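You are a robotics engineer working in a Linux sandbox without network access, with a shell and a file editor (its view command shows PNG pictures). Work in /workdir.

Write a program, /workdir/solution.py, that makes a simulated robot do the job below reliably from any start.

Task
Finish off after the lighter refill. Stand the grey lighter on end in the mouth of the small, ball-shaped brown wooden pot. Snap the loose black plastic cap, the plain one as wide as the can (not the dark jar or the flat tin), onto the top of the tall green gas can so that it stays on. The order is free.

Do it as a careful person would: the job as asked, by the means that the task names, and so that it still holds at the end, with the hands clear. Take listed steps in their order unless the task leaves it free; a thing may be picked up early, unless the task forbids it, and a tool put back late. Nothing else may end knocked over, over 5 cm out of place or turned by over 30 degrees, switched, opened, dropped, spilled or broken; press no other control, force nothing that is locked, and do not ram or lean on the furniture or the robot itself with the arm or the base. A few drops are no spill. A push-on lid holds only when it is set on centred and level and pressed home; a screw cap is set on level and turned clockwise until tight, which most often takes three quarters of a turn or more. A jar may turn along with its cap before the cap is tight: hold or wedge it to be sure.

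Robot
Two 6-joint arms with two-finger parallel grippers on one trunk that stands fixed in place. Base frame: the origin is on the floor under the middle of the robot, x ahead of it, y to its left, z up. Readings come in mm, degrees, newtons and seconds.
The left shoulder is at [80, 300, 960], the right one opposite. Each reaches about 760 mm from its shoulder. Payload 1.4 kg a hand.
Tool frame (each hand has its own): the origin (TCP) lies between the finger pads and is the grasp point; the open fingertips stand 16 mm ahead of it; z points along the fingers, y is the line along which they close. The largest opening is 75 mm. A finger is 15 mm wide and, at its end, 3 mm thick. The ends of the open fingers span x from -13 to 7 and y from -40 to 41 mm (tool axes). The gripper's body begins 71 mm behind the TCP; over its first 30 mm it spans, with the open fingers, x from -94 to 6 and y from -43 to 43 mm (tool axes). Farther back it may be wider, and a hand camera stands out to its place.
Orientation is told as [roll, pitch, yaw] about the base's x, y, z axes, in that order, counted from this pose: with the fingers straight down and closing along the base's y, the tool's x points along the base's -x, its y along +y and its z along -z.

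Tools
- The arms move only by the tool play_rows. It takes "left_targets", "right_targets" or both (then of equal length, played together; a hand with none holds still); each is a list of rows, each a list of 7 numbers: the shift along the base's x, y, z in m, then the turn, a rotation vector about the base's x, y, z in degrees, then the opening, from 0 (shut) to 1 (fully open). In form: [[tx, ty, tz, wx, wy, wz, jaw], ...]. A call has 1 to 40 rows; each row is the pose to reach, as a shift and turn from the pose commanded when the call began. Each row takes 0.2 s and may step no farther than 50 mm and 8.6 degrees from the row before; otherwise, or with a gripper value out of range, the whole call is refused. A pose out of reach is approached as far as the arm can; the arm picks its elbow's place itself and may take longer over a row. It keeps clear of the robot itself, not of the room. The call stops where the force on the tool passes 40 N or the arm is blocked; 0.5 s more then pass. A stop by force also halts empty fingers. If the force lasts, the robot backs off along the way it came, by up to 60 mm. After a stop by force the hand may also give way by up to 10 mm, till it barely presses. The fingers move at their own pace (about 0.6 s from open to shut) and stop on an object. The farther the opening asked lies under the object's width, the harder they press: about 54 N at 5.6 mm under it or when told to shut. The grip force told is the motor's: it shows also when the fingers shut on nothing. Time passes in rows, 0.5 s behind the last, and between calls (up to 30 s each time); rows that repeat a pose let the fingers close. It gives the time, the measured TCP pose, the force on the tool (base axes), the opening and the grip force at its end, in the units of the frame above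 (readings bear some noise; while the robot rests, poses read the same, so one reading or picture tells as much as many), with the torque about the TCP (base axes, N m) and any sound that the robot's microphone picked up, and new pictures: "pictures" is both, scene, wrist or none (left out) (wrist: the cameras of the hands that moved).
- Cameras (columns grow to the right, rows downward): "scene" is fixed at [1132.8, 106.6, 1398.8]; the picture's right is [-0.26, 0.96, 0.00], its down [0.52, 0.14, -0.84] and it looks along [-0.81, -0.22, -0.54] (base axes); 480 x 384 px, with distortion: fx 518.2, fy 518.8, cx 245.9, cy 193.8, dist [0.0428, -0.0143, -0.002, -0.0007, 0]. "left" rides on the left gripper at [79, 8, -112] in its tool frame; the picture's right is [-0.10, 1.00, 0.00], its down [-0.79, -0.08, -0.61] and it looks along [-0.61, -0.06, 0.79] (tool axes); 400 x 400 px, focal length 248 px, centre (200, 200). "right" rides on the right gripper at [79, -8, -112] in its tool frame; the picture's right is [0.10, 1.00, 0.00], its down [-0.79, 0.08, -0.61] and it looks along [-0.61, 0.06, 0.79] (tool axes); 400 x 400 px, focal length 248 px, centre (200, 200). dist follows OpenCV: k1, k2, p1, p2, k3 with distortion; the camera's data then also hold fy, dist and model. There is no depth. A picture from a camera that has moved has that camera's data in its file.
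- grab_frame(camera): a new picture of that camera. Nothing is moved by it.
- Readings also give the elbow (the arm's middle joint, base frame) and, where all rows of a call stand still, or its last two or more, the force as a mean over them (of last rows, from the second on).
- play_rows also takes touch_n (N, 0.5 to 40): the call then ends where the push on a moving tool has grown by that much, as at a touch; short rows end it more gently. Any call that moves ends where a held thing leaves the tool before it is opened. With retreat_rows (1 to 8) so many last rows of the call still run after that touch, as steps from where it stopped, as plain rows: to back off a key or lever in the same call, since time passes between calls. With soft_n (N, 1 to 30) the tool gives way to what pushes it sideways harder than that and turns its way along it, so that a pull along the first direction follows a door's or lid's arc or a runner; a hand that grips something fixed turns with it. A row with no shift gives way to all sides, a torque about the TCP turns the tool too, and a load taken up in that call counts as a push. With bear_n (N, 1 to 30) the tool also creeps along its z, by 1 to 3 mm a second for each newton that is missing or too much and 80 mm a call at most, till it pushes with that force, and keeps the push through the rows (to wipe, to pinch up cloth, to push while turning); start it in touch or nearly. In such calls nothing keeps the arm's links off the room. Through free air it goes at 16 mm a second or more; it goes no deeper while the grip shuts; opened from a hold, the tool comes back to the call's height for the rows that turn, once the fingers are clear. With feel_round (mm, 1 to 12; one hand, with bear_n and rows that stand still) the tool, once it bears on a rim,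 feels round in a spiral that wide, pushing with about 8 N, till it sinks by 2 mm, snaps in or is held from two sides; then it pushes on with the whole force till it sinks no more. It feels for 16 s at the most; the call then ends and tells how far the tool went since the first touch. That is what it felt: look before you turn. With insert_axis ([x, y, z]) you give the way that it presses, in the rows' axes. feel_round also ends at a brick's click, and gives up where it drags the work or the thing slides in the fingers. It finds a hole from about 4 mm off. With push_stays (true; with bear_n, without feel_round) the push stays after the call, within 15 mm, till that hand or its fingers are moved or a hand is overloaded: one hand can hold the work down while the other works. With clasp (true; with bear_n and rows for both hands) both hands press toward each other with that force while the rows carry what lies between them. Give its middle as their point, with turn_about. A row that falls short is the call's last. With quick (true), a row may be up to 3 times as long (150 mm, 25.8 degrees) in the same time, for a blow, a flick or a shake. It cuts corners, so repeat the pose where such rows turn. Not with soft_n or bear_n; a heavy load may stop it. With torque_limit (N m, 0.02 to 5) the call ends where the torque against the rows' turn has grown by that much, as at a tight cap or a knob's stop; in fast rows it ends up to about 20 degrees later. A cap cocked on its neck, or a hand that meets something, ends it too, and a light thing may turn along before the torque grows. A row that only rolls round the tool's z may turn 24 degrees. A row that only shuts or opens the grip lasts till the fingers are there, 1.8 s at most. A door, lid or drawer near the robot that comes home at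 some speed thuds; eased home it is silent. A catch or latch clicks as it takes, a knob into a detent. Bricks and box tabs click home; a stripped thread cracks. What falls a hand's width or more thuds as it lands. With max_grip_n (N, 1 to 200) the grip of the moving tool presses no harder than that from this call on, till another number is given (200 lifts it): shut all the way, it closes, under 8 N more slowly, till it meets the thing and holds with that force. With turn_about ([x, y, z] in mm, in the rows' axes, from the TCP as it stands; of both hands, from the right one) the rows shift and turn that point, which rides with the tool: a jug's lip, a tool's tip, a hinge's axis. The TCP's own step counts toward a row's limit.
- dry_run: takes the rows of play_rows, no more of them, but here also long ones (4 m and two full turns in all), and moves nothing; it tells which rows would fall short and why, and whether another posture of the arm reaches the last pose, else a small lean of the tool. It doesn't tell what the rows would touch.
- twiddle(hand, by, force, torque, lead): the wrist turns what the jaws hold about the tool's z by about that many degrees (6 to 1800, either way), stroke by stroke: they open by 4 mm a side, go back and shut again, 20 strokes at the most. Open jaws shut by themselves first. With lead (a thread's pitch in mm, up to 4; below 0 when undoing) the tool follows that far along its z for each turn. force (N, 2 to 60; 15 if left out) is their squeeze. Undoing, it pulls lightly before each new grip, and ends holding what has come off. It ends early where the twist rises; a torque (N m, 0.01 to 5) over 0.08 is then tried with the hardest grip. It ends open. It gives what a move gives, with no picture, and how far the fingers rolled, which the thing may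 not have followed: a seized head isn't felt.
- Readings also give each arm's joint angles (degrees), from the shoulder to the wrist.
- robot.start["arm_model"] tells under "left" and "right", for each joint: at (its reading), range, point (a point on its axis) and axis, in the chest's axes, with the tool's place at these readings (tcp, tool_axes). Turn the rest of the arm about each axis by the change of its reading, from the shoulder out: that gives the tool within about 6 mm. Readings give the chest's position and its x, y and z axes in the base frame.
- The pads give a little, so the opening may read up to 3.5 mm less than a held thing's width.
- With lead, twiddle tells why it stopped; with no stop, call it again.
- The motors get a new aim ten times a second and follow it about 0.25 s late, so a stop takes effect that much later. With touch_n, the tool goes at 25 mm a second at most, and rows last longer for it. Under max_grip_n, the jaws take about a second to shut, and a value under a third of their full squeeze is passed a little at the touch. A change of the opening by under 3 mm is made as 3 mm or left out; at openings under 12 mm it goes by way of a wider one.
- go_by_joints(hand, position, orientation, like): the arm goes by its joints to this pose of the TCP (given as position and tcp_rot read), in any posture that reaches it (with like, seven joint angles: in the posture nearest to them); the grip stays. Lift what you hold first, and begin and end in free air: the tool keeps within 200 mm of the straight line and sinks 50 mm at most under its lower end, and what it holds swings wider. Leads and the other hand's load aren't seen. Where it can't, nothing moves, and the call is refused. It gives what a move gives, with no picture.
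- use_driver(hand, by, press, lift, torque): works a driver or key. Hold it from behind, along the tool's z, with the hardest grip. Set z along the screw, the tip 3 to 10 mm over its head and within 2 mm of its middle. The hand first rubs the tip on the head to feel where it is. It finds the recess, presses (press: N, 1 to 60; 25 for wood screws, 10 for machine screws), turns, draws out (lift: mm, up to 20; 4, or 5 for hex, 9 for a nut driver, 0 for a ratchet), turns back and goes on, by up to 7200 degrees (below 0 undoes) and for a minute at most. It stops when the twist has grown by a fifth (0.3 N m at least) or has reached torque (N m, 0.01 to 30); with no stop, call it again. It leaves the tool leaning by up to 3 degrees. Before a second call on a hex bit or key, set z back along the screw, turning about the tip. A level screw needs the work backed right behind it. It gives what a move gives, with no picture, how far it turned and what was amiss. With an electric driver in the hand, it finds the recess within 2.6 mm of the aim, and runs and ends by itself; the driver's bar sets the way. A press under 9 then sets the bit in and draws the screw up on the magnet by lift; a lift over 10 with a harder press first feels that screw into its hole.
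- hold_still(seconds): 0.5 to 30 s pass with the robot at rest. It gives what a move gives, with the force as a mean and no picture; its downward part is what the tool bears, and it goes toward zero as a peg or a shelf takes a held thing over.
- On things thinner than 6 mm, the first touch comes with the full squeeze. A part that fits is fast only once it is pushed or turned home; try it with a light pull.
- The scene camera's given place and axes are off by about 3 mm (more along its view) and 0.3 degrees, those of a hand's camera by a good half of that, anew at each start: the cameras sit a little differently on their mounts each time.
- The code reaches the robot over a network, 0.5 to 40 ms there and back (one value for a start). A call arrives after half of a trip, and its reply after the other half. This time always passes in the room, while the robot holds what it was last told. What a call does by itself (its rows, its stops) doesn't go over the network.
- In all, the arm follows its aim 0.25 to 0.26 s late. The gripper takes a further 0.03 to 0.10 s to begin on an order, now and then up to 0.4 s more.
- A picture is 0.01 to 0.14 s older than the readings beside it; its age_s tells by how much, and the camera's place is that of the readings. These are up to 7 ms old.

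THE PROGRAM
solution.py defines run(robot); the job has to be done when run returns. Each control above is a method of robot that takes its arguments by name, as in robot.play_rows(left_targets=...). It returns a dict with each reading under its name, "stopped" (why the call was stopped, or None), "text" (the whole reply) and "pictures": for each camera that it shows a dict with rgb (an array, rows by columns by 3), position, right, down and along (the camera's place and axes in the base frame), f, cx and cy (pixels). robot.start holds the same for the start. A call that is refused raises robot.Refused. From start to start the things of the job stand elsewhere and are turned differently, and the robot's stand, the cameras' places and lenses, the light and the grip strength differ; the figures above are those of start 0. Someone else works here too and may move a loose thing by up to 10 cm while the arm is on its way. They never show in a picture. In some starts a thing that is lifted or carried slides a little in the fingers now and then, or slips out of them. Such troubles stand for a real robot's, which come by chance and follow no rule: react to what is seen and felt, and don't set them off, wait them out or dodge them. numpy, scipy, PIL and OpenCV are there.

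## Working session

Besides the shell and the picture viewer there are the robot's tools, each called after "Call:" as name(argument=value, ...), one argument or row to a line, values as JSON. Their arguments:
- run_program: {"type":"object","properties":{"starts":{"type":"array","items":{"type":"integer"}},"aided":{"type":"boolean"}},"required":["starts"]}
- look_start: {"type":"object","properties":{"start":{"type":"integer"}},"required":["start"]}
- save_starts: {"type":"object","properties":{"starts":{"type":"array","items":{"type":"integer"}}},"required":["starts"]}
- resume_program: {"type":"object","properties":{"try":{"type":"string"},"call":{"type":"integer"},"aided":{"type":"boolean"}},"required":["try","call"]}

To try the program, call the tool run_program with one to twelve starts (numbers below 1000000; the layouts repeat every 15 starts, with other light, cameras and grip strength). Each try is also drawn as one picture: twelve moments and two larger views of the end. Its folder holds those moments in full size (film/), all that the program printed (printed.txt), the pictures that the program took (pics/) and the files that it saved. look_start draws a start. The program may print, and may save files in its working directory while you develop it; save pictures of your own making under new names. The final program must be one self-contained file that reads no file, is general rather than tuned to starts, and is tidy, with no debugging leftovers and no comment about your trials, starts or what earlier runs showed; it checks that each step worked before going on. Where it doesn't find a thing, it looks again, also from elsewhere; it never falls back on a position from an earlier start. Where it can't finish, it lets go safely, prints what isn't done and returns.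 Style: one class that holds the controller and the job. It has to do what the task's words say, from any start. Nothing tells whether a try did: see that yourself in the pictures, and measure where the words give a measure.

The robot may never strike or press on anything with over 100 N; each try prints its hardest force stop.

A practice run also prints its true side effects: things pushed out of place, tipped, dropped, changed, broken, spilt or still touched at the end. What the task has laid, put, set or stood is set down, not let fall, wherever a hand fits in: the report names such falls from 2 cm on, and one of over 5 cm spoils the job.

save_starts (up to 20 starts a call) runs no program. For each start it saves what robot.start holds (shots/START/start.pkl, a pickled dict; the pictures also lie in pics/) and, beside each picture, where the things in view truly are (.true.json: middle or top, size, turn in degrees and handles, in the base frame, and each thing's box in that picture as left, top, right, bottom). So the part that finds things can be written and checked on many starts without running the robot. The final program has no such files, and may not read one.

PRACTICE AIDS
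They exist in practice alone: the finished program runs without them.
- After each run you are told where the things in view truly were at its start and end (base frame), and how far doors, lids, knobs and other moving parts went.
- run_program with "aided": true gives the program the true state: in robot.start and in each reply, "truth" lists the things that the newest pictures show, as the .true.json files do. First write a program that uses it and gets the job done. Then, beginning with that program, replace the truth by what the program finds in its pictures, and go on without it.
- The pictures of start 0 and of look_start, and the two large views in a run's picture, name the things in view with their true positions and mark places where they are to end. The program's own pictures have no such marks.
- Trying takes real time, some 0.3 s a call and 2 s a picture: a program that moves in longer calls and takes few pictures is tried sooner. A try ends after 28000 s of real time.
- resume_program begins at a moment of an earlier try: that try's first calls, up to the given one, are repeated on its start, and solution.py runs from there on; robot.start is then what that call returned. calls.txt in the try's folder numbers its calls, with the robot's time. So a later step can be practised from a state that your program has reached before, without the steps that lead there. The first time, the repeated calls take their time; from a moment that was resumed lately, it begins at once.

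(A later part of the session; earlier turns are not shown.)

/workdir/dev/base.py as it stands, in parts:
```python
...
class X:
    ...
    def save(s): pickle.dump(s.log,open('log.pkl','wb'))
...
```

```bash
cd /workdir && sed -n 330,800p solution.py
```

```text
    if sample(view.free, pixels).min() < 0.99:
        return 0.0
    colour = 2 * np.log(sample(view.image, pixels))
    head, colour = colour[zs > 68].mean(2), colour[:, 1:-1]
    plain = colour[(abs(zs - 12) < 6) | (abs(zs - 59) < 7)]
    body = plain.mean(0)
    red, green, blue = body.mean(0)
    warmth = np.clip(green - blue, 0.1, 0.42)
    foot = np.linalg.norm(colour[zs < 4] - colour[abs(zs - 7) < 3].mean(0), axis=2)
    label = (colour[abs(zs - 35) < 15] - body)[:, 2:-2].mean(2)
    cues = [((plain - body).std(), (0.055, 0.13), (1, 0.3)),
            (np.ptp(body.mean(1)), (0.4, 0.7), (1, 0.5)),
            (np.hypot(red - green - 0.72 * warmth, green - blue - warmth), (0.08, 0.2), (1, 0.3)),
            (body.mean() - view.white, (-1.1, -0.7, -0.03, 0.15), (0.4, 1, 1, 0.5)),
            (np.sqrt(np.square(label).mean()), (0.03, 0.08), (0.55, 1)),
            (np.median(foot.max(0)), (0.15, 0.5), (0.3, 1)),
            (np.ptp(head), (0.3, 0.9), (0.4, 1)),
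            (head.max() - body.mean(), (0, 0.3, 0.6), (0.55, 0.93, 1)),
            (abs(head - head[:, ::-1])[1:-1].mean(), (0.1, 0.5), (0.88, 1))]
    return np.prod([np.interp(*cue) for cue in cues])


def locate(view, name, guesses, window, expect, judge=None):
    """The best fit of a thing from the most promising guessed poses; expect gives a guess its prior."""
    def rated(pose):
        prior = expect(pose)
        fit = fit_outline(view, view.shapes[name], pose, prior.pose, prior.covariance)
        fit.prior = prior
        fit.merit = fit.match * looks_right(view, name, fit.pose) * np.interp(fit.shown, (0.15, 0.4), (0, 1))
        fit.merit *= np.interp(fit.surprise, (3.5, 7), (1, 0.4)) * (judge(view, fit.pose) if judge else 1)
        return fit

    ranked = []
    for pose in guesses:
        pixels, depth = project(view, SHAPES[name][0].points[::14] @ pose[0].T + pose[1])
        beyond = np.maximum(-pixels, pixels - view.free.shape[::-1]).max(1)
        if depth.min() > 15 and beyond.min() < 0:
            pixel_window = int(np.clip(window * view.focal[0] / depth.mean(), 4, MARGIN // 2))
            ranked.append(slide(view, name, pose, pixel_window // 2 * 2))
    ranked.sort(key=lambda entry: -entry[0])
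    fits, tried = [], []
    for _, pose in ranked:
        if len(fits) >= max(12, len(guesses) // 30):
            break
        if sum(np.linalg.norm(pose[1] - place) < 25 for place in tried) < 4:
            tried.append(pose[1])
            fits.append(rated(pose))
    if judge is lighter_likeness:
        for fit in sorted(fits, key=lambda fit: -fit.match - 2 * fit.merit)[:8]:
            for pose in (fit.pose, end_for_end(fit.pose)):
                fits += [rated((pose[0], on_axis(pose, z))) for z in (-8, 0, 8)]
    return max(fits, key=lambda fit: fit.merit, default=SimpleNamespace(merit=0.0, shown=0.0))


def blank_out(view, name, pose):
    """Keep the pixels of a thing out of all further fits in a view."""
    pixels = project(view, view.shapes[name][0].points @ pose[0].T + pose[1])[0]
    cover = cv2.fillConvexPoly(np.zeros_like(view.free), cv2.convexHull(pixels.astype(np.int32)), 1)
    view.free, view.maps = view.free * (1 - cv2.dilate(cover, np.ones((7, 7)))), {}


def measure_mount(picture, camera, opening):
    """Where the open fingertips appear in the tool frame, seen by a camera at its told place in it."""
    view = make_view(picture)
    view.camera, view.free[192:] = camera, 0
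    shape = [contour((FINGERTIP + [0, opening / 2, 0]) * [1, side, 1], 'dark inside') for side in (-1, 1)]
    prior, covariance = (np.eye(3), np.zeros(3)), spread(0.15, 0.15, 0.15, 1.8, 1.8, 1.8)
    starts = [(np.eye(3), camera[0] @ [x, y, 0]) for x in (-2.5, 0, 2.5) for y in (-2.5, 0, 2.5)]
    return max((fit_outline(view, shape, pose, prior, covariance) for pose in starts), key=lambda fit: fit.match)


def bare_table(view, xs, ys):
    """For each point of a grid on the table, its distance from the border of the widest plain patch."""
    pixels = project(view, np.stack([*np.meshgrid(xs, ys, indexing='ij'), np.full((len(xs), len(ys)), TABLE)], 2))[0]
    smooth = cv2.GaussianBlur(view.image, (0, 0), 1.5)
    slope = np.hypot(*(cv2.Sobel(smooth, cv2.CV_32F, *order) / 8 for order in ((1, 0), (0, 1)))).max(2)
    plain = np.pad((sample(slope, pixels) < 0.07) & (sample(view.free, pixels) > 0.99), 1)
    count, labels = cv2.connectedComponents(plain.astype(np.uint8), connectivity=4)
    weight = np.bincount(labels.ravel(), np.pad(sample(view.light, pixels), 1).ravel() ** 3 * plain.ravel(), count)
    patch = (plain & (labels == weight.argmax())).astype(np.uint8)
    return cv2.distanceTransform(patch, cv2.DIST_L2, 5)[1:-1, 1:-1] * (xs[1] - xs[0])


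# Kinematics

JOINTS = [0, 1, 3, 4, 5, 6]
STIFFNESS = np.array([80.0, 80.0, 80.0, 10.0, 10.0, 10.0])
PLAY = np.array([0.3, 0.75, 0.45, 0.4, 0.3, 0.15])
EASY_RANGE = np.array([[-180, -180, 27, -81, -180, -117], [180, 180, 180, 81, 180, 117]])
CAMERA_RADIUS, REACH = 18, 705
STRIDE = np.array([2.4, 2.6, 3.2, 5.0, 5.0, 6.0])
PAD, LENS, SIGHT = np.array([3.0, 0.0, 12.0]), np.array([79.0, 0.0, -112.0]), np.array([-0.31, 0.0, 0.95])


def other(hand):
    return HANDS[hand == HANDS[0]]


def make_arm(start, hand):
    model, chest = start['arm_model'][hand], np.array(start['chest position'])
    axes, ranges = np.array(model['axis'])[JOINTS], np.array(model['range'])[JOINTS].T
    return SimpleNamespace(
        home=np.array(model['at'])[JOINTS], range=ranges, limits=np.clip(ranges, *EASY_RANGE),
        points=np.array(model['point'])[JOINTS] + chest, axes=axes / np.linalg.norm(axes, axis=1, keepdims=True),
        tool=(Rotation.from_matrix(np.array(model['tool_axes']).T).as_matrix(), np.array(model['tcp']) + chest))


def forward(arm, joints):
    """The tool's pose, its twist for each degree of each joint, and where the joints lie."""
    pose, points, axes = (np.eye(3), np.zeros(3)), [], []
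    for point, axis, swing in zip(arm.points, arm.axes, turn(arm.axes * (joints - arm.home)[:, None])):
        points.append(pose[0] @ point + pose[1])
        axes.append(pose[0] @ axis)
        pose = compose(pose, (swing, point - swing @ point))
    pose = compose(pose, arm.tool)
    return pose, np.c_[axes, np.radians(np.cross(axes, pose[1] - np.array(points)))].T, points


def inverse(arm, pose, joints, margin=1.5, mm_per_degree=3.0):
    """The joint angles nearest the given ones for a pose, and by how much they miss it."""
    scale = np.repeat([mm_per_degree, 1.0], 3)
    for _ in range(40):
        reached, jacobian, _ = forward(arm, joints)
        miss, jacobian = twist_between(reached, pose) * scale, jacobian * scale[:, None]
        step = np.linalg.solve(jacobian.T @ jacobian + 0.02 * np.eye(6), jacobian.T @ miss)
        moved = np.clip(joints + step / max(1, abs(step).max() / 20), arm.limits[0] + margin, arm.limits[1] - margin)
        if abs(moved - joints).max() < 0.003:
            break
        joints = moved
    return joints, np.linalg.norm(miss)


def hand_balls(hand, opening):
    """Balls (x, y, z, radius) in the tool frame that cover the fingers, the gripper, the wrist and the camera."""
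    w, lens = opening / 2, 7.5 if hand == 'left' else -7.5
    chains = [[(-44, 0, -110, 36), (-44, 0, -230, 38)],
              [(6, 0, -110, 12), (79, lens, -112, 12), (79, lens, -112, CAMERA_RADIUS)]]
    for side in (-1, 1):
        chains += [np.array(chain) * [1, side, 1, 1] for chain in (
            [(5, w + 1, 15, 1.5), (-3, w + 1, 15, 1.5), (-42, w + 4, -27, 4), (-88, w + 8, -50, 7), (-88, 37, -76, 6),
             (-88, 37, -95, 6), (0, 37, -95, 6)],
            [(5, w + 1, 15, 1.5), (1, w + 6, -30, 6), (2, w + 11, -64, 11), (-88, w + 8, -58, 9)])]
    return np.concatenate([np.linspace(a, b, 7) for chain in chains for a, b in zip(chain, chain[1:])])


def clearance(balls, middle, radius, top):
    """The least distance from the balls to an upright cylinder."""
    side, above = np.hypot(*(balls[:, :2] - middle[:2]).T) - radius, balls[:, 2] - top
    distance = np.hypot(np.maximum(side, 0), np.maximum(above, 0)) + np.minimum(np.maximum(side, above), 0)
    return (distance - balls[:, 3]).min()


def between(start, end, mm, degrees):
    """Poses along the straight way from one pose to another, no farther apart than given."""
    twist = twist_between(start, end)
    count = int(max(np.linalg.norm(twist[:3]) / degrees, np.linalg.norm(twist[3:]) / mm)) + 1
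    return [nudge(start, twist * (i + 1) / count) for i in range(count)]


def sweep(stops, pace=1.0):
    """Joint angles in small strides from the first stop through the others."""
    return [joints for start, end in zip(stops, stops[1:])
            for joints in np.linspace(start, end, int(abs((end - start) / STRIDE).max() / pace) + 2)[1:]]


def shifted(pose, back=0.0, up=0.0):
    """A tool pose drawn back against its heading and raised."""
    return pose[0], pose[1] - back * along(heading(pose[0][:, 1]) - 90) + up * UP


def pinch(point, yaw, pitch, lean=0.0):
    """The tool pose with the pads over the point and the lowest corner of the fingertips at its height."""
    axes = attitude(yaw, pitch, lean)
    offset = axes @ PAD
    offset[2] = min((axes @ corner)[2] for corner in ((6, 0, 16), (-4, 0, 16)))
    return axes, point - offset


def standing(point, height=0.0):
    return np.eye(3), np.array([point[0], point[1], TABLE + 0.4 + height])


def lying(point, yaw, radius):
    return turn([0, 0, yaw]) @ turn([0, 90, 0]), np.array([point[0], point[1], TABLE + 0.4 + radius])


def on_axis(pose, distance):
    return pose[1] + distance * pose[0][:, 2]


THINGS = ('can', 'cap', 'pot', 'lighter', 'torch')
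SLOTS = {'left': slice(0, 12), 'right': slice(12, 24), 'scene': slice(24, 30),
         **{name: slice(30 + 3 * i, 33 + 3 * i) for i, name in enumerate(THINGS)}}
JOINT_ERROR, TCP_ERROR = spread(1.5, 4.5, 5.5, 5.5, 3.0, 2.5), 9.0
LOCAL_ERROR = spread(0.7, 0.7, 0.7, 3.0, 3.0, 3.0)
UNKNOWN_PLACE = spread(15.0, 60.0, 60.0)
TRACK_MERIT = {'can': 0.45, 'cap': 0.45, 'pot': 0.5, 'lighter': 0.5, 'torch': 0.55}
SEARCH_MERIT = {'can': 0.55, 'cap': 0.8, 'pot': 0.62, 'lighter': 0.5, 'torch': 0.65}
JUDGES = {'lighter': lighter_likeness, 'pot': pot_likeness, 'cap': cap_likeness}
BULK = {'can': (27, CAP_SEAT + CAP_HEIGHT), 'cap': (27, CAP_HEIGHT), 'pot': (28, POT_HEIGHT),
        'lighter': (13, LIGHTER_LENGTH), 'torch': (12, 116)}  # radius and length
GRIP_FORCE = {'cap': 8, 'lighter': 20}
GRIP_WIDTH = {'cap': (38, 58), 'lighter': (18, 28)}
OPENING = {'cap': 75, 'lighter': 38}
STANDING_WAYS = [(51.5, 0, pitch, lean) for lean in (0, 5, -5) for pitch in (-22, -24, -20)]
CARRYING_WAYS = list(itertools.product([41], (0, 180), (52, 48, 42, 30, 15, 0), (0, 5, -5, 9, -9)))
PRESSES = [(15, 1), (17, 1), (19, 2), (21, 2), (23, 3)]  # newtons, and rows for which they last
SURVEY = [np.array([x, y, TABLE]) for x in (520.0, 660.0) for y in (-300.0, -110.0, 80.0)]


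class Job:
    """The controller and the job. A RuntimeError means that a step has to be tried again."""

    def __init__(self, robot):
        self.robot, self.reading = robot, robot.start
        self.arms = {hand: make_arm(robot.start, hand) for hand in HANDS}
        self.state = np.zeros(30 + 3 * len(THINGS))
        self.covariance = np.eye(len(self.state))
        self.covariance[SLOTS['scene'], SLOTS['scene']] = spread(0.25, 0.25, 0.25, 3.5, 3.5, 3.5)
        for hand, arm in self.arms.items():
            levers = forward(arm, arm.home)[1][3:] / TCP_ERROR
            joint_error = np.linalg.inv(np.linalg.inv(JOINT_ERROR) + levers.T @ levers)
            self.covariance[SLOTS[hand], SLOTS[hand]] = block_diag(joint_error, LOCAL_ERROR)
            arm.lag, arm.jaw, arm.sighted = np.zeros(6), 1.0, False
            arm.load = arm.grip = arm.seat = arm.origin = None
            arm.mount, arm.mount_match = (np.eye(3), np.zeros(3)), 0.5
        self.places, self.hints, self.view = {}, {}, None
        self.random = np.random.default_rng(0)
        self.potted = self.capped = self.snapped = False  # the first two only until a look shows otherwise
        self.spots = []
        self.presses = 0

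    # Where the hands are

    def joints(self, hand):
        return np.array(self.reading[hand + '_joint angles'])[JOINTS]

    def opening(self, hand):
        return self.reading[hand + '_grip_width']

    def read_pose(self, hand):
        axes = Rotation.from_euler('xyz', self.reading[hand + '_tcp_rot'], degrees=True).as_matrix() @ DOWNWARD
        return axes, np.array(self.reading[hand + '_position'], float)

    def error_map(self, hand, joints):
        """From a hand's slot of the state (joint offsets, then a local rest) to its twist off the readings."""
        return np.c_[forward(self.arms[hand], joints)[1], np.eye(6)]

    def tool(self, hand):
        """The best estimate of the true tool pose."""
        return nudge(self.read_pose(hand), self.error_map(hand, self.joints(hand)) @ self.state[SLOTS[hand]])

    def fade(self, hand, kept):
        """Keep only a share of what is known about that part of a hand's error which changes with posture."""
        local = slice(SLOTS[hand].start + 6, SLOTS[hand].stop)
        self.state[local] *= kept
        self.covariance[local] *= kept
        self.covariance[:, local] *= kept
        self.covariance[local, local] += (1.02 - kept ** 2) * LOCAL_ERROR

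    def offset(self, hand, joints):
        """The twist from the arm model's tool pose at some joint readings to the true one."""
        misfit = twist_between(forward(self.arms[hand], self.joints(hand))[0], self.read_pose(hand))
        return misfit + self.error_map(hand, joints) @ self.state[SLOTS[hand]]

    def solve(self, hand, pose, joints=None, margin=1.5):
        """The joint readings that give a true tool pose, or None if it is out of reach."""
        arm = self.arms[hand]
        if joints is None:
            joints = inverse(arm, pose, np.r_[self.bearing(hand, pose[1]), arm.home[1:]])[0]
        joints, miss = inverse(arm, nudge(pose, -self.offset(hand, joints)), joints, margin)
        return joints if miss < 1.5 else None

    def bearing(self, hand, point):
        return heading(point - self.arms[hand].points[0])

    def in_reach(self, point):
        return any(np.hypot(*(point[:2] - arm.points[0][:2])) < REACH for arm in self.arms.values())

    # Moving

    def drive(self, hand, path, **options):
        """Play a path of joint angles, each led by the play that friction takes up."""
        arm, start = self.arms[hand], self.joints(hand)
        origin, lag, before = forward(arm, start + arm.lag)[0], arm.lag, start
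        poses, pace = [origin], 3 if options.get('quick') else 1
        for joints in path:
            lag, before = np.clip(lag + 12 * (joints - before), -PLAY, PLAY), joints
            poses += between(poses[-1], forward(arm, joints + lag)[0], 48 * pace, 8.4 * pace)
        twists = np.array([twist_between(origin, pose) for pose in poses[1:] + poses[-1:]])
        rows = np.c_[twists[:, 3:] / 1000, twists[:, :3], np.full(len(twists), arm.jaw)]
        self.reading = self.robot.play_rows(**{hand + '_targets': rows.tolist()}, **options)
        self.snapped |= 'snap' in str(self.reading.get('heard'))
        short = before + lag - self.joints(hand)
        arm.lag = short if abs(short).max() > 3 else np.clip(short, -PLAY, PLAY)
        self.fade(hand, np.exp(-np.linalg.norm(self.joints(hand) - start) / 60))
        stopped = self.reading['stopped']
        if stopped:
            arm.lag = np.zeros(6)
            self.reading = self.robot.hold_still(seconds=1.5)
        if arm.load and self.opening(hand) < GRIP_WIDTH[arm.load][0] - 6:
            raise RuntimeError(f'the {self.unload(hand)} slipped out of the fingers')
        if stopped:
            raise RuntimeError(f'the {hand} arm was stopped: {stopped}')

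    def follow(self, hand, path):
        for first in range(0, len(path), 30):
            self.drive(hand, path[first:first + 30])

    def move(self, hand, goal, mm=22):
        """Go straight to a pose in steps of mm. The soft joints keep in step with each other only at a slow pace."""
        path = [self.joints(hand)]
        for pose in between(self.tool(hand), goal, mm, 5):
            joints = self.solve(hand, pose, path[-1])
            path += [] if joints is None else [joints]
        if joints is None:
            raise RuntimeError(f'the {hand} arm cannot reach')
        self.follow(hand, sweep(path, mm / 22))

    def aside(self, hand, joints, shift):
        """Joint readings for the tool shifted from where these have it; it may tilt to get there."""
        arm = self.arms[hand]
        return inverse(arm, nudge(forward(arm, joints)[0], np.r_[0, 0, 0, shift]), joints, 1.5, 0.7)[0]

    def withdraw(self, hand, back, up):
        here = self.tool(hand)
        shifts = np.linspace(0, shifted(here, back, up)[1] - here[1], int(np.hypot(back, up) / 11) + 2)[1:]
        self.follow(hand, [self.aside(hand, self.joints(hand), shift) for shift in shifts])

    def set_jaw(self, hand, width, force=200):
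        if self.arms[hand].jaw != width / 75:
            self.arms[hand].jaw = width / 75
            self.drive(hand, [self.joints(hand)] * 2, max_grip_n=force)

    def room(self, hand, joints, opening, ignore=()):
        """The least clearance of the arm and its load from the table, the lamp, the other hand and the things."""
        arm, balls = self.arms[hand], hand_balls(hand, opening)
        if arm.load:
            radius, length = BULK[arm.load]
            balls = np.r_[balls, [(*on_axis(arm.grip, z), radius) for z in np.linspace(radius, length - radius, 5)]]
        pose, _, points = forward(arm, joints)
        pose = nudge(pose, self.offset(hand, joints))
        balls[:, :3] = balls[:, :3] @ pose[0].T + pose[1]
        heights = balls[:, 2] - balls[:, 3] - TABLE
        least = heights[balls[:, 3] == CAMERA_RADIUS].min() + 4 if 'table' in ignore else heights.min() + 4
        balls = np.r_[balls, np.c_[np.linspace(*points[2:4], 8), np.full(8, 42)]]
        least = min(least, (np.hypot(*np.maximum(LAMP - balls[:, :2], 0).T) - balls[:, 3]).min())
        if 'other hand' not in ignore:
            least = min(least, clearance(balls, on_axis(self.read_pose(other(hand)), -90), 95, 2000))
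        for name, place in self.places.items():
            if name not in ignore:
                radius, length = BULK[name]
                if name == 'pot' and self.potted and not self.holder('lighter'):
                    length = POT_FLOOR + LIGHTER_LENGTH
                upright = abs(place[0][2, 2]) > 0.7
                for z in (length / 2,) if upright else np.linspace(10, length - 10, 3):
                    middle = on_axis(place, z)
                    top = middle[2] + (length / 2 if upright else min(radius, place[1][2] - TABLE))
                    least = min(least, clearance(balls, middle, radius, top))
        return least

    def feasible(self, hand, poses, opening, ignore=(), margin=4):
        """The least clearance over some poses, or minus infinity if one is out of easy reach."""
        least = np.inf
        for pose in poses:
            joints = self.solve(hand, pose, margin=margin)
            if joints is None:
                return -np.inf
            least = min(least, self.room(hand, joints, opening, (*ignore, 'table', 'other hand')))
        return least

    def travel(self, hand, goal, height=TABLE + 120):
        """Rise to a height or as much above it as the known things need, swing across and come down at a pose."""
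        ends, opening = [self.joints(hand), self.solve(hand, goal)], self.opening(hand)
        if ends[1] is None:
            raise RuntimeError(f'the {hand} arm cannot reach')
        enough = min(25, *(self.room(hand, joints, opening) - 2 for joints in ends))
        points, best = (self.tool(hand)[1], goal[1]), (-np.inf, None)
        height = height if 'can' in self.places else max(height, TABLE + 280)
        for inward, level in itertools.product((0, 70, 140), np.arange(height, max(TABLE + 320, height + 1), 45)):
            vias = [self.aside(hand, joints, max(level - point[2], 0) * UP - inward * along(self.bearing(hand, point)))
                    for joints, point in zip(ends, points)]
            path = sweep([ends[0], *vias, ends[1]])
            best = max(best, (min(self.room(hand, joints, opening) for joints in path), path), key=lambda way: way[0])
            if best[0] >= enough:
                break
        if best[0] < min(enough, 5):
            raise RuntimeError(f'the {hand} arm finds no free way')
        self.follow(hand, best[1])

    def settle(self, hand, aim, check, point, tolerances):
        """Bring a point of the tool to where aim() has it, within tolerances ahead, sideways and in height.

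        The big joints stick and slip by a millimetre or two, so the wrist alone makes the last steps.
        """
        for attempt in range(9):
            check()
            goal, here = aim(), self.tool(hand)
            scale = turn([0, 0, 90 - heading(goal[0][:, 1])]) / np.array(tolerances)[:, None]
            miss = scale @ (goal[0] @ point + goal[1] - here[0] @ point - here[1])
            askew = np.linalg.norm(turn_between(here[0], goal[0])) > 4
            if np.linalg.norm(miss) < 1 + 0.13 * attempt and not askew:
                return
            wrist = forward(self.arms[hand], self.joints(hand))[1][:, 3:5]
            effect = scale @ (wrist[3:] + np.radians(np.cross(wrist[:3].T, here[0] @ point)).T)
            step = np.linalg.lstsq(effect, miss, rcond=None)[0]
            if askew or abs(step).max() > 2 or np.linalg.norm(miss - effect @ step) > 0.8 + 0.13 * attempt:
                self.move(hand, goal, mm=8)
            else:
                step = np.sign(step) * np.maximum(abs(step) - 0.1, 0)
                self.drive(hand, [self.joints(hand) + np.r_[0, 0, 0, step, 0]])
        raise RuntimeError(f'the {hand} hand does not settle')

    # Looking

    def look(self, camera):
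        picture = self.robot.grab_frame(camera=camera)['pictures'][camera]
        if camera == 'scene':
            view = make_view(picture)
            view.told = view.camera
            return view
        arm, view = self.arms[camera], make_view(picture, camera, self.opening(camera))
        told = compose(invert(self.read_pose(camera)), view.camera)
        if self.opening(camera) > 73 and arm.mount_match < 0.9:
            fit = measure_mount(picture, told, self.opening(camera))
            if fit.match > arm.mount_match:
                arm.mount, arm.mount_match = invert(fit.pose), fit.match
        view.in_tool = compose(arm.mount, told)
        if arm.load:
            self.check_grip(view)
        return view

    def check_grip(self, view):
        """Measure how the load sits in the fingers, then keep it out of the search for other things."""
        arm = self.arms[view.hand]
        view.camera = view.in_tool
        if arm.load == 'cap':
            squeeze = min((self.opening(view.hand) + 1.5) / 54, 1)
            oval = rings(*CAP_PROFILE) * [1.4 - 0.4 * squeeze, squeeze, 1]
            view.shapes['cap'] = [contour(oval, 'dark inside', bleed=0.45)]
        axes, foot = compose(self.tool(view.hand), arm.grip)
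        if arm.load == 'cap' or axes[2, 2] < 0.7 or foot[2] > TABLE + POT_HEIGHT:
            steady = SimpleNamespace(pose=arm.seat, covariance=spread(0.3, 0.3, 0.3, 0.4, 0.4, 0.4))
            loose = SimpleNamespace(pose=arm.seat, covariance=spread(2, 5, 2, 5, 1, 5))
            fit = locate(view, arm.load, [arm.seat], 4, lambda pose: steady)
            slid = locate(view, arm.load, self.scatter(loose, 8, 2), 12, lambda pose: loose)
            end_on = arm.load == 'lighter' and arm.grip[0][2, 2] > 0
            if slid.merit > max(0.5, fit.merit + (0.4 if end_on else 0.15)):
                fit, arm.seat = slid, slid.pose
            if fit.merit > 0.45:
                arm.grip = fit.pose
        blank_out(view, arm.load, arm.grip)

    def scatter(self, prior, count, scale=1):
        draws = self.random.multivariate_normal(np.zeros(6), prior.covariance, count)
        return [prior.pose] + [nudge(prior.pose, scale * twist) for twist in draws]

    def aim_camera(self, view):
        if view.hand:
            view.camera = compose(self.tool(view.hand), view.in_tool)
        else:
            view.camera = nudge(view.told, self.state[SLOTS['scene']])

    def expectation(self, view, name, pose, anew=False):
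        """How far off a thing at the pose may appear, given all that is uncertain about it and the camera."""
        link, covariance = np.zeros((6, len(self.state))), self.covariance.copy()
        link[2:5, SLOTS[name]] = np.eye(3)
        if anew:
            covariance[SLOTS[name]] = covariance[:, SLOTS[name]] = 0
            covariance[SLOTS[name], SLOTS[name]] = UNKNOWN_PLACE
        pivot = self.tool(view.hand)[1] if view.hand else view.camera[1]
```

```bash
cd /workdir && sed -n 800,1297p solution.py
```

```text
        pivot = self.tool(view.hand)[1] if view.hand else view.camera[1]
        lever = -np.eye(6)
        lever[3:, :3] = np.radians(np.cross(pose[1] - pivot, np.eye(3))).T
        own = self.error_map(view.hand, self.joints(view.hand)) if view.hand else np.eye(6)
        link[:, SLOTS[view.hand or 'scene']] = lever @ own
        tilt = 1.2 if name == 'lighter' or pose[1][2] > TABLE + 100 else 0.4
        noise = spread(tilt, tilt, 1, 0.5, 0.5, 0.5)
        sight = pose[1] - view.camera[1]
        noise[3:, 3:] += np.outer(sight, sight) * (3e-5 * np.linalg.norm(sight) + 0.003) ** 2
        return SimpleNamespace(pose=pose, link=link, state=covariance, covariance=link @ covariance @ link.T + noise)

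    def learn(self, name, fit):
        """Condition the hands' errors and the things' places on a fit."""
        prior = fit.prior
        gain = prior.state @ prior.link.T @ np.linalg.inv(prior.covariance)
        self.covariance = prior.state - gain @ (prior.covariance - fit.covariance) @ gain.T
        self.covariance = (self.covariance + self.covariance.T) / 2
        change = gain @ fit.twist
        self.state[:30] += change[:30]
        for hand, arm in self.arms.items():
            arm.limits = np.clip(arm.range, *(EASY_RANGE - self.state[SLOTS[hand]][:6]))
        self.places[name] = prior.pose
        for thing, pose in self.places.items():
            self.places[thing] = nudge(pose, np.r_[0, 0, change[SLOTS[thing]], 0])

    def match(self, view, name):
        """The best fit of a thing around its known place."""
        self.aim_camera(view)
        prior = self.expectation(view, name, self.places[name])
        doubt = np.sqrt(prior.covariance.diagonal()[3:].max())
        return locate(view, name, self.scatter(prior, 24 if doubt > 8 else 3), 2.5 * doubt + 4, lambda pose: prior)

    def track(self, view, name):
        """Confirm a thing at its known place."""
        fit = self.match(view, name)
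        if fit.merit > TRACK_MERIT[name] and fit.surprise < 5:
            self.learn(name, fit)
            return True
        return False

    def search(self, view, name, near=None, reach=130):
        """Look for a thing all over the table, or within reach of a point."""
        self.aim_camera(view)
        spots = np.stack(np.meshgrid(*(np.arange(low + 20, high, 45) for low, high in TABLE_AREA.T)), 2).reshape(-1, 2)
        spots = spots[[name == 'torch' or self.in_reach(spot) for spot in spots]]
        if near is not None:
            spots = spots[np.hypot(*(spots - near[:2]).T) < reach + 30]
        if name == 'lighter':
            spots = spots[np.linalg.norm(np.c_[spots, np.full(len(spots), TABLE)] - view.camera[1], axis=1) < 500]
            guesses = [lying(spot, yaw, LIGHTER_HALF) for spot in spots for yaw in range(0, 360, 10)]
        else:
            guesses = [standing(spot) for spot in spots]
        if view.hand and name != 'lighter':
            priors, guesses = [self.expectation(view, name, guess) for guess in guesses], []
            tilt_and_height = np.array([1, 1, 0, 0, 0, 1])
            for prior in priors:
                prior.covariance *= np.outer(tilt_and_height, tilt_and_height)
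                guesses += self.scatter(prior, 4)

        def expect(pose):
            rest = lying(pose[1], heading(pose[0][:, 2]), LIGHTER_HALF) if name == 'lighter' else standing(pose[1])
            return self.expectation(view, name, rest, anew=True)

        fit = locate(view, name, guesses, 28, expect, JUDGES.get(name))
        if fit.merit < SEARCH_MERIT[name] or name != 'torch' and not self.in_reach(fit.pose[1]):
            return False
        if any(np.hypot(*(fit.pose[1] - pose[1])[:2]) < 30 for thing, pose in self.places.items() if thing != name):
            return False
        self.learn(name, fit)
        if name == 'torch':  # a plain rod's outline can slip along itself
            self.assume(name, self.places[name], 18)
        return True

    def observe(self, camera, wanted=()):
        """Take a picture, confirm the known things in it and seek the wanted ones. Returns those seen."""
        view = self.view = self.look(camera)
        if self.capped and not self.holder('cap'):
            bare = self.match(view, 'can').merit if 'can' in self.places else 0
            view.shapes['can'] = CAPPED_CAN
            if bare and bare > self.match(view, 'can').merit + 0.1:
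                view.shapes['can'] = SHAPES['can']
        known = [name for name in THINGS if name in self.places]
        if view.hand and not self.arms[camera].sighted:
            known.sort(key=lambda name: -self.match(view, name).merit)
        seen = [name for name in known if self.track(view, name)]
        for name in THINGS:
            near = self.places[name][1] if name in self.places else None
            missed = name == 'can' and name in known and name not in seen and self.match(view, name).shown > 0.4
            if (missed or name in wanted and name not in seen) and self.search(view, name, near):
                seen.append(name)
        if view.hand and seen:
            self.arms[camera].sighted = True
        return seen

    def watch(self, hand, name):
        """Look at a thing that the hand is about to work on; it has to be where it was, at least once it is at rest."""
        before = self.places[name]
        for wanted in ((), (name,)):
            seen = name in self.observe(hand, wanted)
            if seen and np.linalg.norm(self.places[name][1] - before[1]) < 20:
                return
            if not wanted:
                self.reading = self.robot.hold_still(seconds=2)
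                self.fade(hand, 0.5)
                self.assume(name, before, 8)
        if not seen:
            self.forget(name)
        raise RuntimeError(f'the {name} is not where it was')

    def forget(self, name):
        self.hints[name] = self.places.pop(name)[1]

    def overlook(self, hand, point, wanted=()):
        """Look down on a point of the table from high up, as steeply as the arm can. Returns what is seen."""
        for pitch in range(6, 52, 3):
            axes = attitude(self.bearing(hand, point), pitch)
            lens, sight = axes @ LENS, axes @ SIGHT
            pose = axes, np.r_[point[:2], TABLE] + sight * (235 + lens[2]) / sight[2] - lens
            if self.feasible(hand, [pose], 75) > 40:
                self.park(other(hand))
                self.travel(hand, pose, TABLE + 170)
                self.set_jaw(hand, 75)
                return self.observe(hand, wanted)
        return []

    def find(self, name):
        """Make sure that a thing's place is known, looking from one place after another."""
        if name in self.places or name != 'lighter' and name in self.observe('scene', [name]):
            return
        hint = self.hints.get(name, self.places['can'][1] - [0, 50, 0] if 'can' in self.places else SURVEY[1])
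        hand = 'left' if self.arms['right'].load else 'right'
        for point in [hint] + sorted(SURVEY, key=lambda point: np.linalg.norm((point - hint)[:2])):
            if name in self.overlook(hand, point, {name, 'can', 'torch'} - set(self.places)):
                return
        raise RuntimeError(f'the {name} is not to be seen')

    def park(self, hand):
        point, side = self.tool(hand)[1], 1 if hand == 'left' else -1
        if point[0] > 420 or point[1] * side < 230 or point[2] < TABLE + 100:
            self.travel(hand, (attitude(0, 8), np.array([340.0, 260 * side, TABLE + 200])), TABLE + 170)

    # Grasping

    def take(self, hand, name, grasp, standoffs, tolerances):
        """Come at a thing by steps, correcting by sight, then grip it and lift it a little."""
        arm = self.arms[hand]
        self.set_jaw(hand, OPENING[name])
        self.travel(hand, shifted(grasp(), *standoffs[0]))
        self.watch(hand, name)
        for standoff in standoffs[1:]:
            if self.feasible(hand, [grasp()], OPENING[name], (name,), 1.5) < 0:
                raise RuntimeError(f'the way to the {name} is blocked')
            self.move(hand, shifted(grasp(), *standoff), mm=15)
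            if any(standoff):
                self.watch(hand, name)
        self.settle(hand, grasp, lambda: self.watch(hand, name), PAD, tolerances)
        axes, foot = self.places[name]
        axes = turn([0, 0, heading(grasp()[0][:, 1]) - 90]) if name == 'cap' else axes
        self.set_jaw(hand, 0, GRIP_FORCE[name])
        grip = compose(invert(self.tool(hand)), (axes, foot))
        if not GRIP_WIDTH[name][0] < self.opening(hand) < GRIP_WIDTH[name][1]:
            self.forget(name)
            self.set_jaw(hand, OPENING[name])
            self.withdraw(hand, 0, 50)
            raise RuntimeError(f'the fingers missed the {name}')
        arm.load, arm.origin = name, (axes, foot)
        arm.grip = arm.seat = grip[0], grip[1] - [0, on_axis(grip, BULK[name][1] / 2)[1], 0]
        self.forget(name)
        self.withdraw(hand, 0, 30)
        self.look(hand)

    def unload(self, hand):
        name, self.arms[hand].load = self.arms[hand].load, None
        self.hints[name] = self.tool(hand)[1]
        return name

    def release(self, hand, width, back=0.0, up=50.0):
        """Open the fingers and take them away. What they held is taken to stay where it is."""
        self.unload(hand)
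        self.set_jaw(hand, width)
        self.withdraw(hand, back, up)

    def set_down(self, hand, spot):
        arm, name = self.arms[hand], self.arms[hand].load

        def over(height):
            return shifted(compose(spot, invert(arm.grip)), up=height)

        self.travel(hand, over(35), TABLE + 70)
        self.observe(hand)
        self.move(hand, over(-2.5), mm=6)
        self.release(hand, min(OPENING[name] + 6, 75), 15, 55)

    def assume(self, name, pose, doubt):
        self.places[name] = pose
        self.covariance[SLOTS[name]] = self.covariance[:, SLOTS[name]] = 0
        self.covariance[SLOTS[name], SLOTS[name]] = spread(doubt, doubt, doubt)

    def holder(self, name):
        return next((hand for hand in HANDS if self.arms[hand].load == name), None)

    def holding_at(self, hand, point, yaw):
        """The tool pose at the given heading that has its load upright with its foot at the point."""
        axes, foot = self.arms[hand].grip
        axis = axes[:, 2]
        pitch = np.degrees(np.arctan2(-axis[0], -axis[2]))
        lean = np.degrees(np.arcsin(axis[1]))
        tool = attitude(yaw, pitch, lean)
        return tool, point - tool @ foot

    # The cap

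    def cap_grasp(self, yaw, pitch):
        return pinch(self.places['cap'][1] + 12 * UP, yaw, pitch)

    def pitches_over_can(self, hand, pitches, heights, opening):
        """Those pitches at which the fingertips reach all these heights on the can's axis."""
        can = self.places['can'][1]
        return [pitch for pitch in pitches if self.feasible(
            hand, [pinch(can + z * UP, self.bearing(hand, can), pitch) for z in heights], opening, ('can',), 3) > 0]

    def fetch_cap(self):
        self.find('can')
        try:
            self.find('cap')
        except RuntimeError:
            self.capped = True  # it may be on the can after all
            raise
        can, cap, plans = self.places['can'][1], self.places['cap'][1], []
        for hand in HANDS:
            reaches = self.pitches_over_can(hand, range(32, 56, 4), (CAP_SEAT + 12, CAP_SEAT + 45), 75)
            for pitch in (40, 44, 48, 52):
                if pitch in reaches:
                    for swing in (0, -15, 15, -30, 30):
                        yaw = self.bearing(hand, cap) + swing
                        grasp = self.cap_grasp(yaw, pitch)
                        room = self.feasible(hand, [grasp, shifted(grasp, 25, 60)], 75, ('cap',), 3)
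                        spare = min(pitch - reaches[0], 8) + 3 * (hand == 'left')
                        plans.append((min(room, 15) + spare - 0.05 * (abs(swing) + pitch), hand, yaw, pitch))
        merit, hand, yaw, pitch = max(plans, default=(-np.inf,) * 4)
        if merit < 0:
            raise RuntimeError('the cap is out of reach')
        self.prepare(hand, (can + cap) / 2)
        self.take(hand, 'cap', lambda: self.cap_grasp(yaw, pitch), [(35, 75), (10, 40), (0, 0)], (3, 3, 3))

    def prepare(self, hand, point):
        """Get the other arm out of the way, and have this one's error measured before it comes near a point."""
        self.park(other(hand))
        if not self.arms[hand].sighted:
            self.overlook(hand, point)

    def seat_cap(self, hand):
        self.find('can')

        def over(height):
            can = self.places['can'][1]
            return self.holding_at(hand, can + height * UP, self.bearing(hand, can))

        def check():
            self.watch(hand, 'can')

        goal, self.capped, self.snapped = over(CAN_TOP + 22), True, False
        self.travel(hand, goal, goal[1][2])
        check()
        self.move(hand, over(CAN_TOP + 6), mm=10)
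        check()
        for height, tolerances in ((CAP_SEAT + 16, (2.5, 2, 4)), (CAP_SEAT + 7, (1.5, 1.2, 3))):
            self.move(hand, over(height), mm=6)
            self.settle(hand, lambda: over(height), check, self.arms[hand].grip[1], tolerances)
        self.move(hand, over(CAP_SEAT - 1), mm=4)
        self.look(hand)
        self.release(hand, 75, 55, 25)
        self.check_cap(hand)

    def check_cap(self, hand):
        """See that the cap sits on the can, level and centred."""
        self.watch(hand, 'can')
        self.assume('cap', standing(self.places['can'][1], CAP_SEAT), 1.0)
        self.capped = shoulder_hidden(self.view, self.places['can']) and self.match(self.view, 'cap').merit > 0.3
        del self.places['cap']
        if not self.capped:
            raise RuntimeError('the cap is not on the can')

    def press_cap(self):
        """One short push with the shut fingertips; the joints are bent for it just as the force will bend them back."""
        self.find('can')
        can, top = self.places['can'][1], CAP_SEAT + CAP_HEIGHT
        plans = [(pitch, hand) for hand in HANDS
                 for pitch in self.pitches_over_can(hand, range(16, 62, 3), (top + 1, top + 26), 0)]
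        if not plans:
            raise RuntimeError('the can is out of reach')
        pitch, hand = min(plans)
        axes, tip = attitude(self.bearing(hand, can), pitch), np.array([5.0, 0.0, 16.0])

        def over(height):
            return axes, self.places['can'][1] + (top + height) * UP - axes @ tip

        def check():
            self.watch(hand, 'can')

        self.prepare(hand, can)
        self.travel(hand, shifted(over(25), 30), TABLE + 240)
        self.set_jaw(hand, 75)
        self.check_cap(hand)
        self.set_jaw(hand, 0)
        self.move(hand, over(18), mm=12)
        while not self.snapped and self.presses < len(PRESSES):
            check()
            self.move(hand, over(5), mm=6)
            self.settle(hand, lambda: over(5), check, tip, (2.5, 2, 2.5))
            joints, here = self.joints(hand), self.tool(hand)
            jacobian = forward(self.arms[hand], joints)[1]
            sink = np.degrees(jacobian[5] + np.radians(np.cross(jacobian[:3].T, here[0] @ tip))[:, 2]) / 1000
            force, rows = PRESSES[self.presses]
            self.presses += 1
            bent = joints - np.degrees(sink * force / STIFFNESS)
            touch = joints + 0.4 * (bent - joints)
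            self.drive(hand, [touch] + [bent] * rows + [joints, self.aside(hand, joints, 12 * UP)], quick=True)
        self.move(hand, shifted(over(25), 30), mm=10)
        self.set_jaw(hand, 75)
        self.check_cap(hand)
        self.park(hand)
        if not self.snapped:
            raise RuntimeError('the cap does not snap')

    def advance_cap(self):
        if self.holder('cap'):
            self.seat_cap(self.holder('cap'))
        elif self.capped:
            self.press_cap()
        else:
            self.fetch_cap()
        return self.capped and self.snapped

    # The lighter

    def lighter_grasp(self, pose, distance, flip, pitch, lean):
        point = on_axis(pose, distance) - (4.3 - 0.27 * abs(lean)) * UP
        return pinch(point, heading(pose[0][:, 2]) + flip, pitch, lean)

    def lighter_ways(self, hand, place, ways, margin=2.5):
        """Those ways to take the lighter that are free and in reach, the best first."""
        rated = []
        for way in ways:
            grasp = self.lighter_grasp(place, *way)
            room = self.feasible(hand, [grasp, shifted(grasp, up=50)], OPENING['lighter'], ('lighter',), margin)
            if room > 3:
                rated.append((min(room, 11) - 0.7 * abs(way[3]) + 0.02 * abs(way[2]), way))
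        return [way for _, way in sorted(rated, reverse=True)]

    def plan_lighter(self):
        """A hand and a way to take the lighter for standing it up, or else for laying it down better."""
        for way in self.lighter_ways('right', self.places['lighter'], STANDING_WAYS):
            return 'right', way
        self.seek_spots()
        place = self.places['lighter']
        for hand in HANDS[::-1]:
            for way in self.lighter_ways(hand, place, CARRYING_WAYS):
                if self.choose_spot(hand, compose(invert(self.lighter_grasp(place, *way)), place), 4):
                    return hand, way
        raise RuntimeError('the lighter is out of reach')

    def fetch_lighter(self):
        self.find('lighter')
        hand, way = self.plan_lighter()
        self.prepare(hand, self.places['lighter'][1])
        self.take(hand, 'lighter', lambda: self.lighter_grasp(self.places['lighter'], *way),
                  [(25 * (way[2] > 20), 65), (0, 25), (0, 4)], (4, 2, 1))

    def seek_spots(self):
        """Find bare places where the lighter can lie across the right arm's reach and be taken for standing it up."""
        self.overlook('right', np.array([520.0, -270.0, TABLE]), ['pot'])
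        self.aim_camera(self.view)
        xs, ys = np.arange(400.0, 620, 2), np.arange(-480.0, -40, 2)
        bare, options = bare_table(self.view, xs, ys), []
        for i, j, swing in itertools.product(range(10, 80, 5), range(20, len(ys) - 20, 10), (86, 93, 79, -86, -93)):
            middle = np.array([xs[i], ys[j], TABLE])
            yaw = self.bearing('right', middle) + swing
            ends = np.round([i, j] + np.outer([-17, 0, 17], along(yaw)[:2])).astype(int)
            border = bare[tuple(ends.T)].min()
            if border > 20:
                cost = 0.4 * xs[i] + 0.03 * abs(ys[j] + 260) - min(border, 42)
                cost += 0.5 * abs(abs(swing) - 86) + 5 * (swing < 0)
                options.append((cost, lying(middle - 40 * along(yaw), yaw, LIGHTER_HALF)))
        options.sort(key=lambda option: option[0])
        good = (spot for _, spot in options if self.feasible('right', [
            shifted(self.lighter_grasp(spot, *STANDING_WAYS[0]), up=up) for up in (0, 50)], 45, ('lighter',), 3) > 15)
        self.spots = list(itertools.islice(good, 40))

    def choose_spot(self, hand, grip, margin, tilt=0):
        """The best bare place at which this grip can lay the lighter down, one end first by tilt, or None."""
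        for axes, foot in self.spots:
            spot = axes @ turn([0, tilt, 0]), foot + max(LIGHTER_BODY * np.sin(np.radians(tilt)), 0) * UP
            poses = [shifted(compose(spot, invert(grip)), up=up) for up in (0, 35)]
            if self.feasible(hand, poses, 45, ('lighter',), margin) > 8:
                return spot
        return None

    def lay_lighter(self, hand):
        for margin, tilt in ((4, 0), (2, 0), (2, 4), (2, -4), (2, 8), (2, -8), (2, 13), (2, -13)):
            spot = self.choose_spot(hand, self.arms[hand].grip, margin, tilt)
            if spot:
                self.set_down(hand, spot)
                self.assume('lighter', lying(spot[1], heading(spot[0][:, 2]), LIGHTER_HALF), 5)
                return self.watch(hand, 'lighter')
        raise RuntimeError('there is no room to turn the lighter')

    def stand_lighter(self, hand):
        self.find('pot')
        arm, pot = self.arms[hand], self.places['pot'][1]
        plans = []
        for swing in (0, 15, -15, 30, -30, 45, -45):
            yaw = self.bearing(hand, pot) + swing
            poses = [shifted(self.holding_at(hand, pot + z * UP, yaw), back)
                     for z, back in ((POT_FLOOR + 2, 0), (65, 0), (65, 50))]
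            plans.append((min(self.feasible(hand, poses, 40, ('pot',), 3), 18) - 0.05 * abs(swing), yaw))
        room, yaw = max(plans)
        if room < 0:
            raise RuntimeError('the pot is out of reach')

        def over(height, back=0.0):
            return shifted(self.holding_at(hand, self.places['pot'][1] + height * UP, yaw), back)

        goal, self.potted = over(POT_HEIGHT + 12, 55), True
        self.travel(hand, goal, goal[1][2] - 40)
        self.watch(hand, 'pot')
        for height in (POT_HEIGHT + 9, POT_FLOOR + 17):
            self.move(hand, over(height), mm=10)
            self.settle(hand, lambda: over(height), lambda: self.watch(hand, 'pot'), arm.grip[1], (2, 1.5, 5))
        self.move(hand, over(POT_FLOOR + 1), mm=5)
        self.release(hand, 55, 65, 20)

    def check_lighter(self):
        """See from above that the lighter fills the pot's dark mouth."""
        self.find('pot')
        self.overlook('right', self.places['pot'][1])
        self.potted = mouth_light(self.view, self.places['pot']) > 0.65
        if not self.potted:
            raise RuntimeError('the lighter is not in the pot')

    def advance_lighter(self):
        hand = self.holder('lighter')
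        if hand and self.arms[hand].grip[0][2, 2] < -0.2:
            self.stand_lighter(hand)
        elif hand:
            self.lay_lighter(hand)
        elif self.potted:
            self.check_lighter()
            return True
        else:
            self.fetch_lighter()
        return False

    # The whole job

    def let_go(self, hand):
        """Put the load back where it was taken from, or else straight down."""
        arm = self.arms[hand]
        with contextlib.suppress(RuntimeError, self.robot.Refused):
            if arm.load:
                self.set_down(hand, arm.origin)
        with contextlib.suppress(RuntimeError, self.robot.Refused):
            if arm.load:
                axes, foot = compose(self.tool(hand), arm.grip)
                self.withdraw(hand, 0, TABLE - (SHAPES[arm.load][0].points @ axes.T + foot)[:, 2].min())
        with contextlib.suppress(RuntimeError, self.robot.Refused):
            if arm.load:
                self.release(hand, 75)

    def persist(self, advance):
        """Advance a part of the job step by step until it is done or has met too many setbacks."""
        setbacks = 0
        for _ in range(30):
            try:
                if advance():
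                    return True
            except (RuntimeError, self.robot.Refused) as trouble:
                print(f'Setback: {trouble}.')
                setbacks += 1
                if setbacks > 6:
                    break
        for hand in HANDS:
            self.let_go(hand)
        return False

    def run(self):
        self.observe('scene', ['can', 'pot', 'cap', 'torch'])
        if not self.persist(self.advance_lighter):
            print('Not done: the lighter does not stand in the pot.')
        if not self.persist(self.advance_cap):
            print('Not done: the cap is not snapped onto the can.')
        for hand in HANDS:
            with contextlib.suppress(RuntimeError, self.robot.Refused):
                self.park(hand)


def run(robot):
    Job(robot).run()
```

View /workdir/runs/042_start450015/film.png

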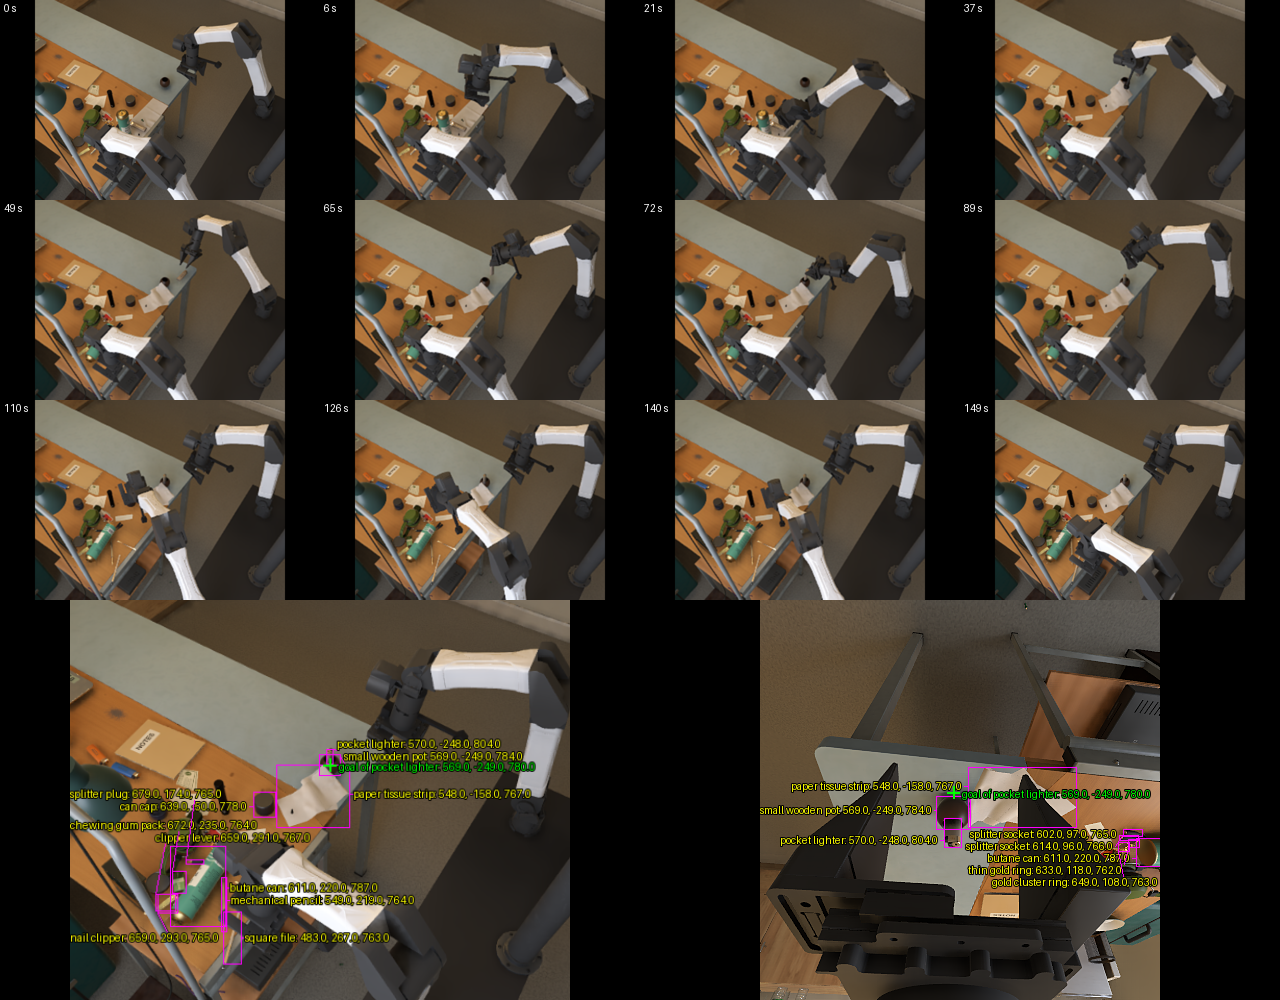

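```bash
cd /workdir/runs/042_start450015 && ls . pics film && cut -c1-170 calls.txt | head -50; cat printed.txt
```

```text
.:
calls.txt
film
film.png
pics
printed.txt
solution.py

film:
00_0s.png
01_6s.png
02_21s.png
03_37s.png
04_49s.png
05_65s.png
06_72s.png
07_89s.png
08_110s.png
09_126s.png
10_140s.png
11_149s.png

pics:
000_left.json
000_left.png
000_right.json
000_right.png
000_scene.json
000_scene.png
001_scene.json
001_scene.png
004_right.json
004_right.png
007_right.json
007_right.png
011_right.json
011_right.png
013_right.json
013_right.png
015_right.json
015_right.png
016_right.json
016_right.png
019_right.json
019_right.png
022_right.json
022_right.png
025_right.json
025_right.png
030_right.json
030_right.png
034_right.json
034_right.png
036_right.json
036_right.png
038_right.json
038_right.png
039_right.json
039_right.png
041_right.json
041_right.png
045_right.json
045_right.png
049_right.json
049_right.png
052_right.json
052_right.png
054_right.json
054_right.png
063_right.json
063_right.png
067_left.json
067_left.png
070_left.json
070_left.png
072_left.json
072_left.png
074_left.json
074_left.png
078_left.json
078_left.png
082_left.json
082_left.png
084_left.json
084_left.png
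085_scene.json
085_scene.png
087_left.json
087_left.png
1 0.0 s grab_frame
2 5.8 s play_rows
3 5.8 s grab_frame
4 13.2 s play_rows
5 13.2 s grab_frame
6 15.8 s play_rows
7 20.7 s play_rows
8 20.8 s grab_frame
9 23.4 s play_rows
10 23.4 s grab_frame
11 25.0 s play_rows
12 25.0 s grab_frame
13 25.4 s grab_frame
14 26.9 s play_rows
15 27.0 s grab_frame
16 29.9 s play_rows
17 31.2 s play_rows
18 31.2 s grab_frame
19 36.9 s play_rows
20 36.9 s grab_frame
21 39.4 s play_rows
22 40.7 s play_rows
23 42.6 s play_rows
24 42.6 s grab_frame
25 44.0 s play_rows
26 48.6 s play_rows
27 48.6 s grab_frame
28 50.4 s play_rows
29 50.4 s grab_frame
30 51.8 s play_rows
31 51.8 s grab_frame
32 51.9 s grab_frame
33 53.0 s play_rows
34 53.0 s grab_frame
35 55.2 s play_rows
36 57.1 s play_rows
37 57.1 s grab_frame
38 64.8 s play_rows
39 68.4 s play_rows
40 68.4 s grab_frame
41 72.2 s play_rows
42 72.2 s grab_frame
43 75.8 s play_rows
44 75.8 s grab_frame
45 79.1 s play_rows
46 80.5 s play_rows
47 82.6 s play_rows
48 89.4 s play_rows
49 92.5 s play_rows
50 93.8 s play_rows
Setback: the can is not where it was.
Setback: the left arm cannot reach.
Setback: the left arm cannot reach.
Setback: the left arm cannot reach.
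Setback: the left arm cannot reach.
Setback: the left arm cannot reach.
Setback: the left arm cannot reach.
Not done: the cap is not snapped onto the can.
```

```bash
cd /workdir && python3 - <<'E'
from PIL import Image, ImageDraw
d='runs/042_start450015/pics/'
ns=['011','013','015','016','019','022','025','030']
im=Image.new('RGB',(1600,800))
for i,n in enumerate(ns):
    p=Image.open(d+n+'_right.png'); ImageDraw.Draw(p).text((5,5),n,fill='yellow'); im.paste(p,(i%4*400,i//4*400))
im.save('v/a.png')
E
cat runs/042_start450015/pics/019_right.json; ls runs | wc -l
```

```text
{"position": [379.0, 41.4, 792.4], "right": [-0.1348, 0.9909, -0.0071], "down": [-0.0728, -0.0028, 0.9973], "along": [0.9882, 0.135, 0.0726], "f": 248.5, "cx": 200.0, "cy": 200.0, "age_s": 0.028}144
```

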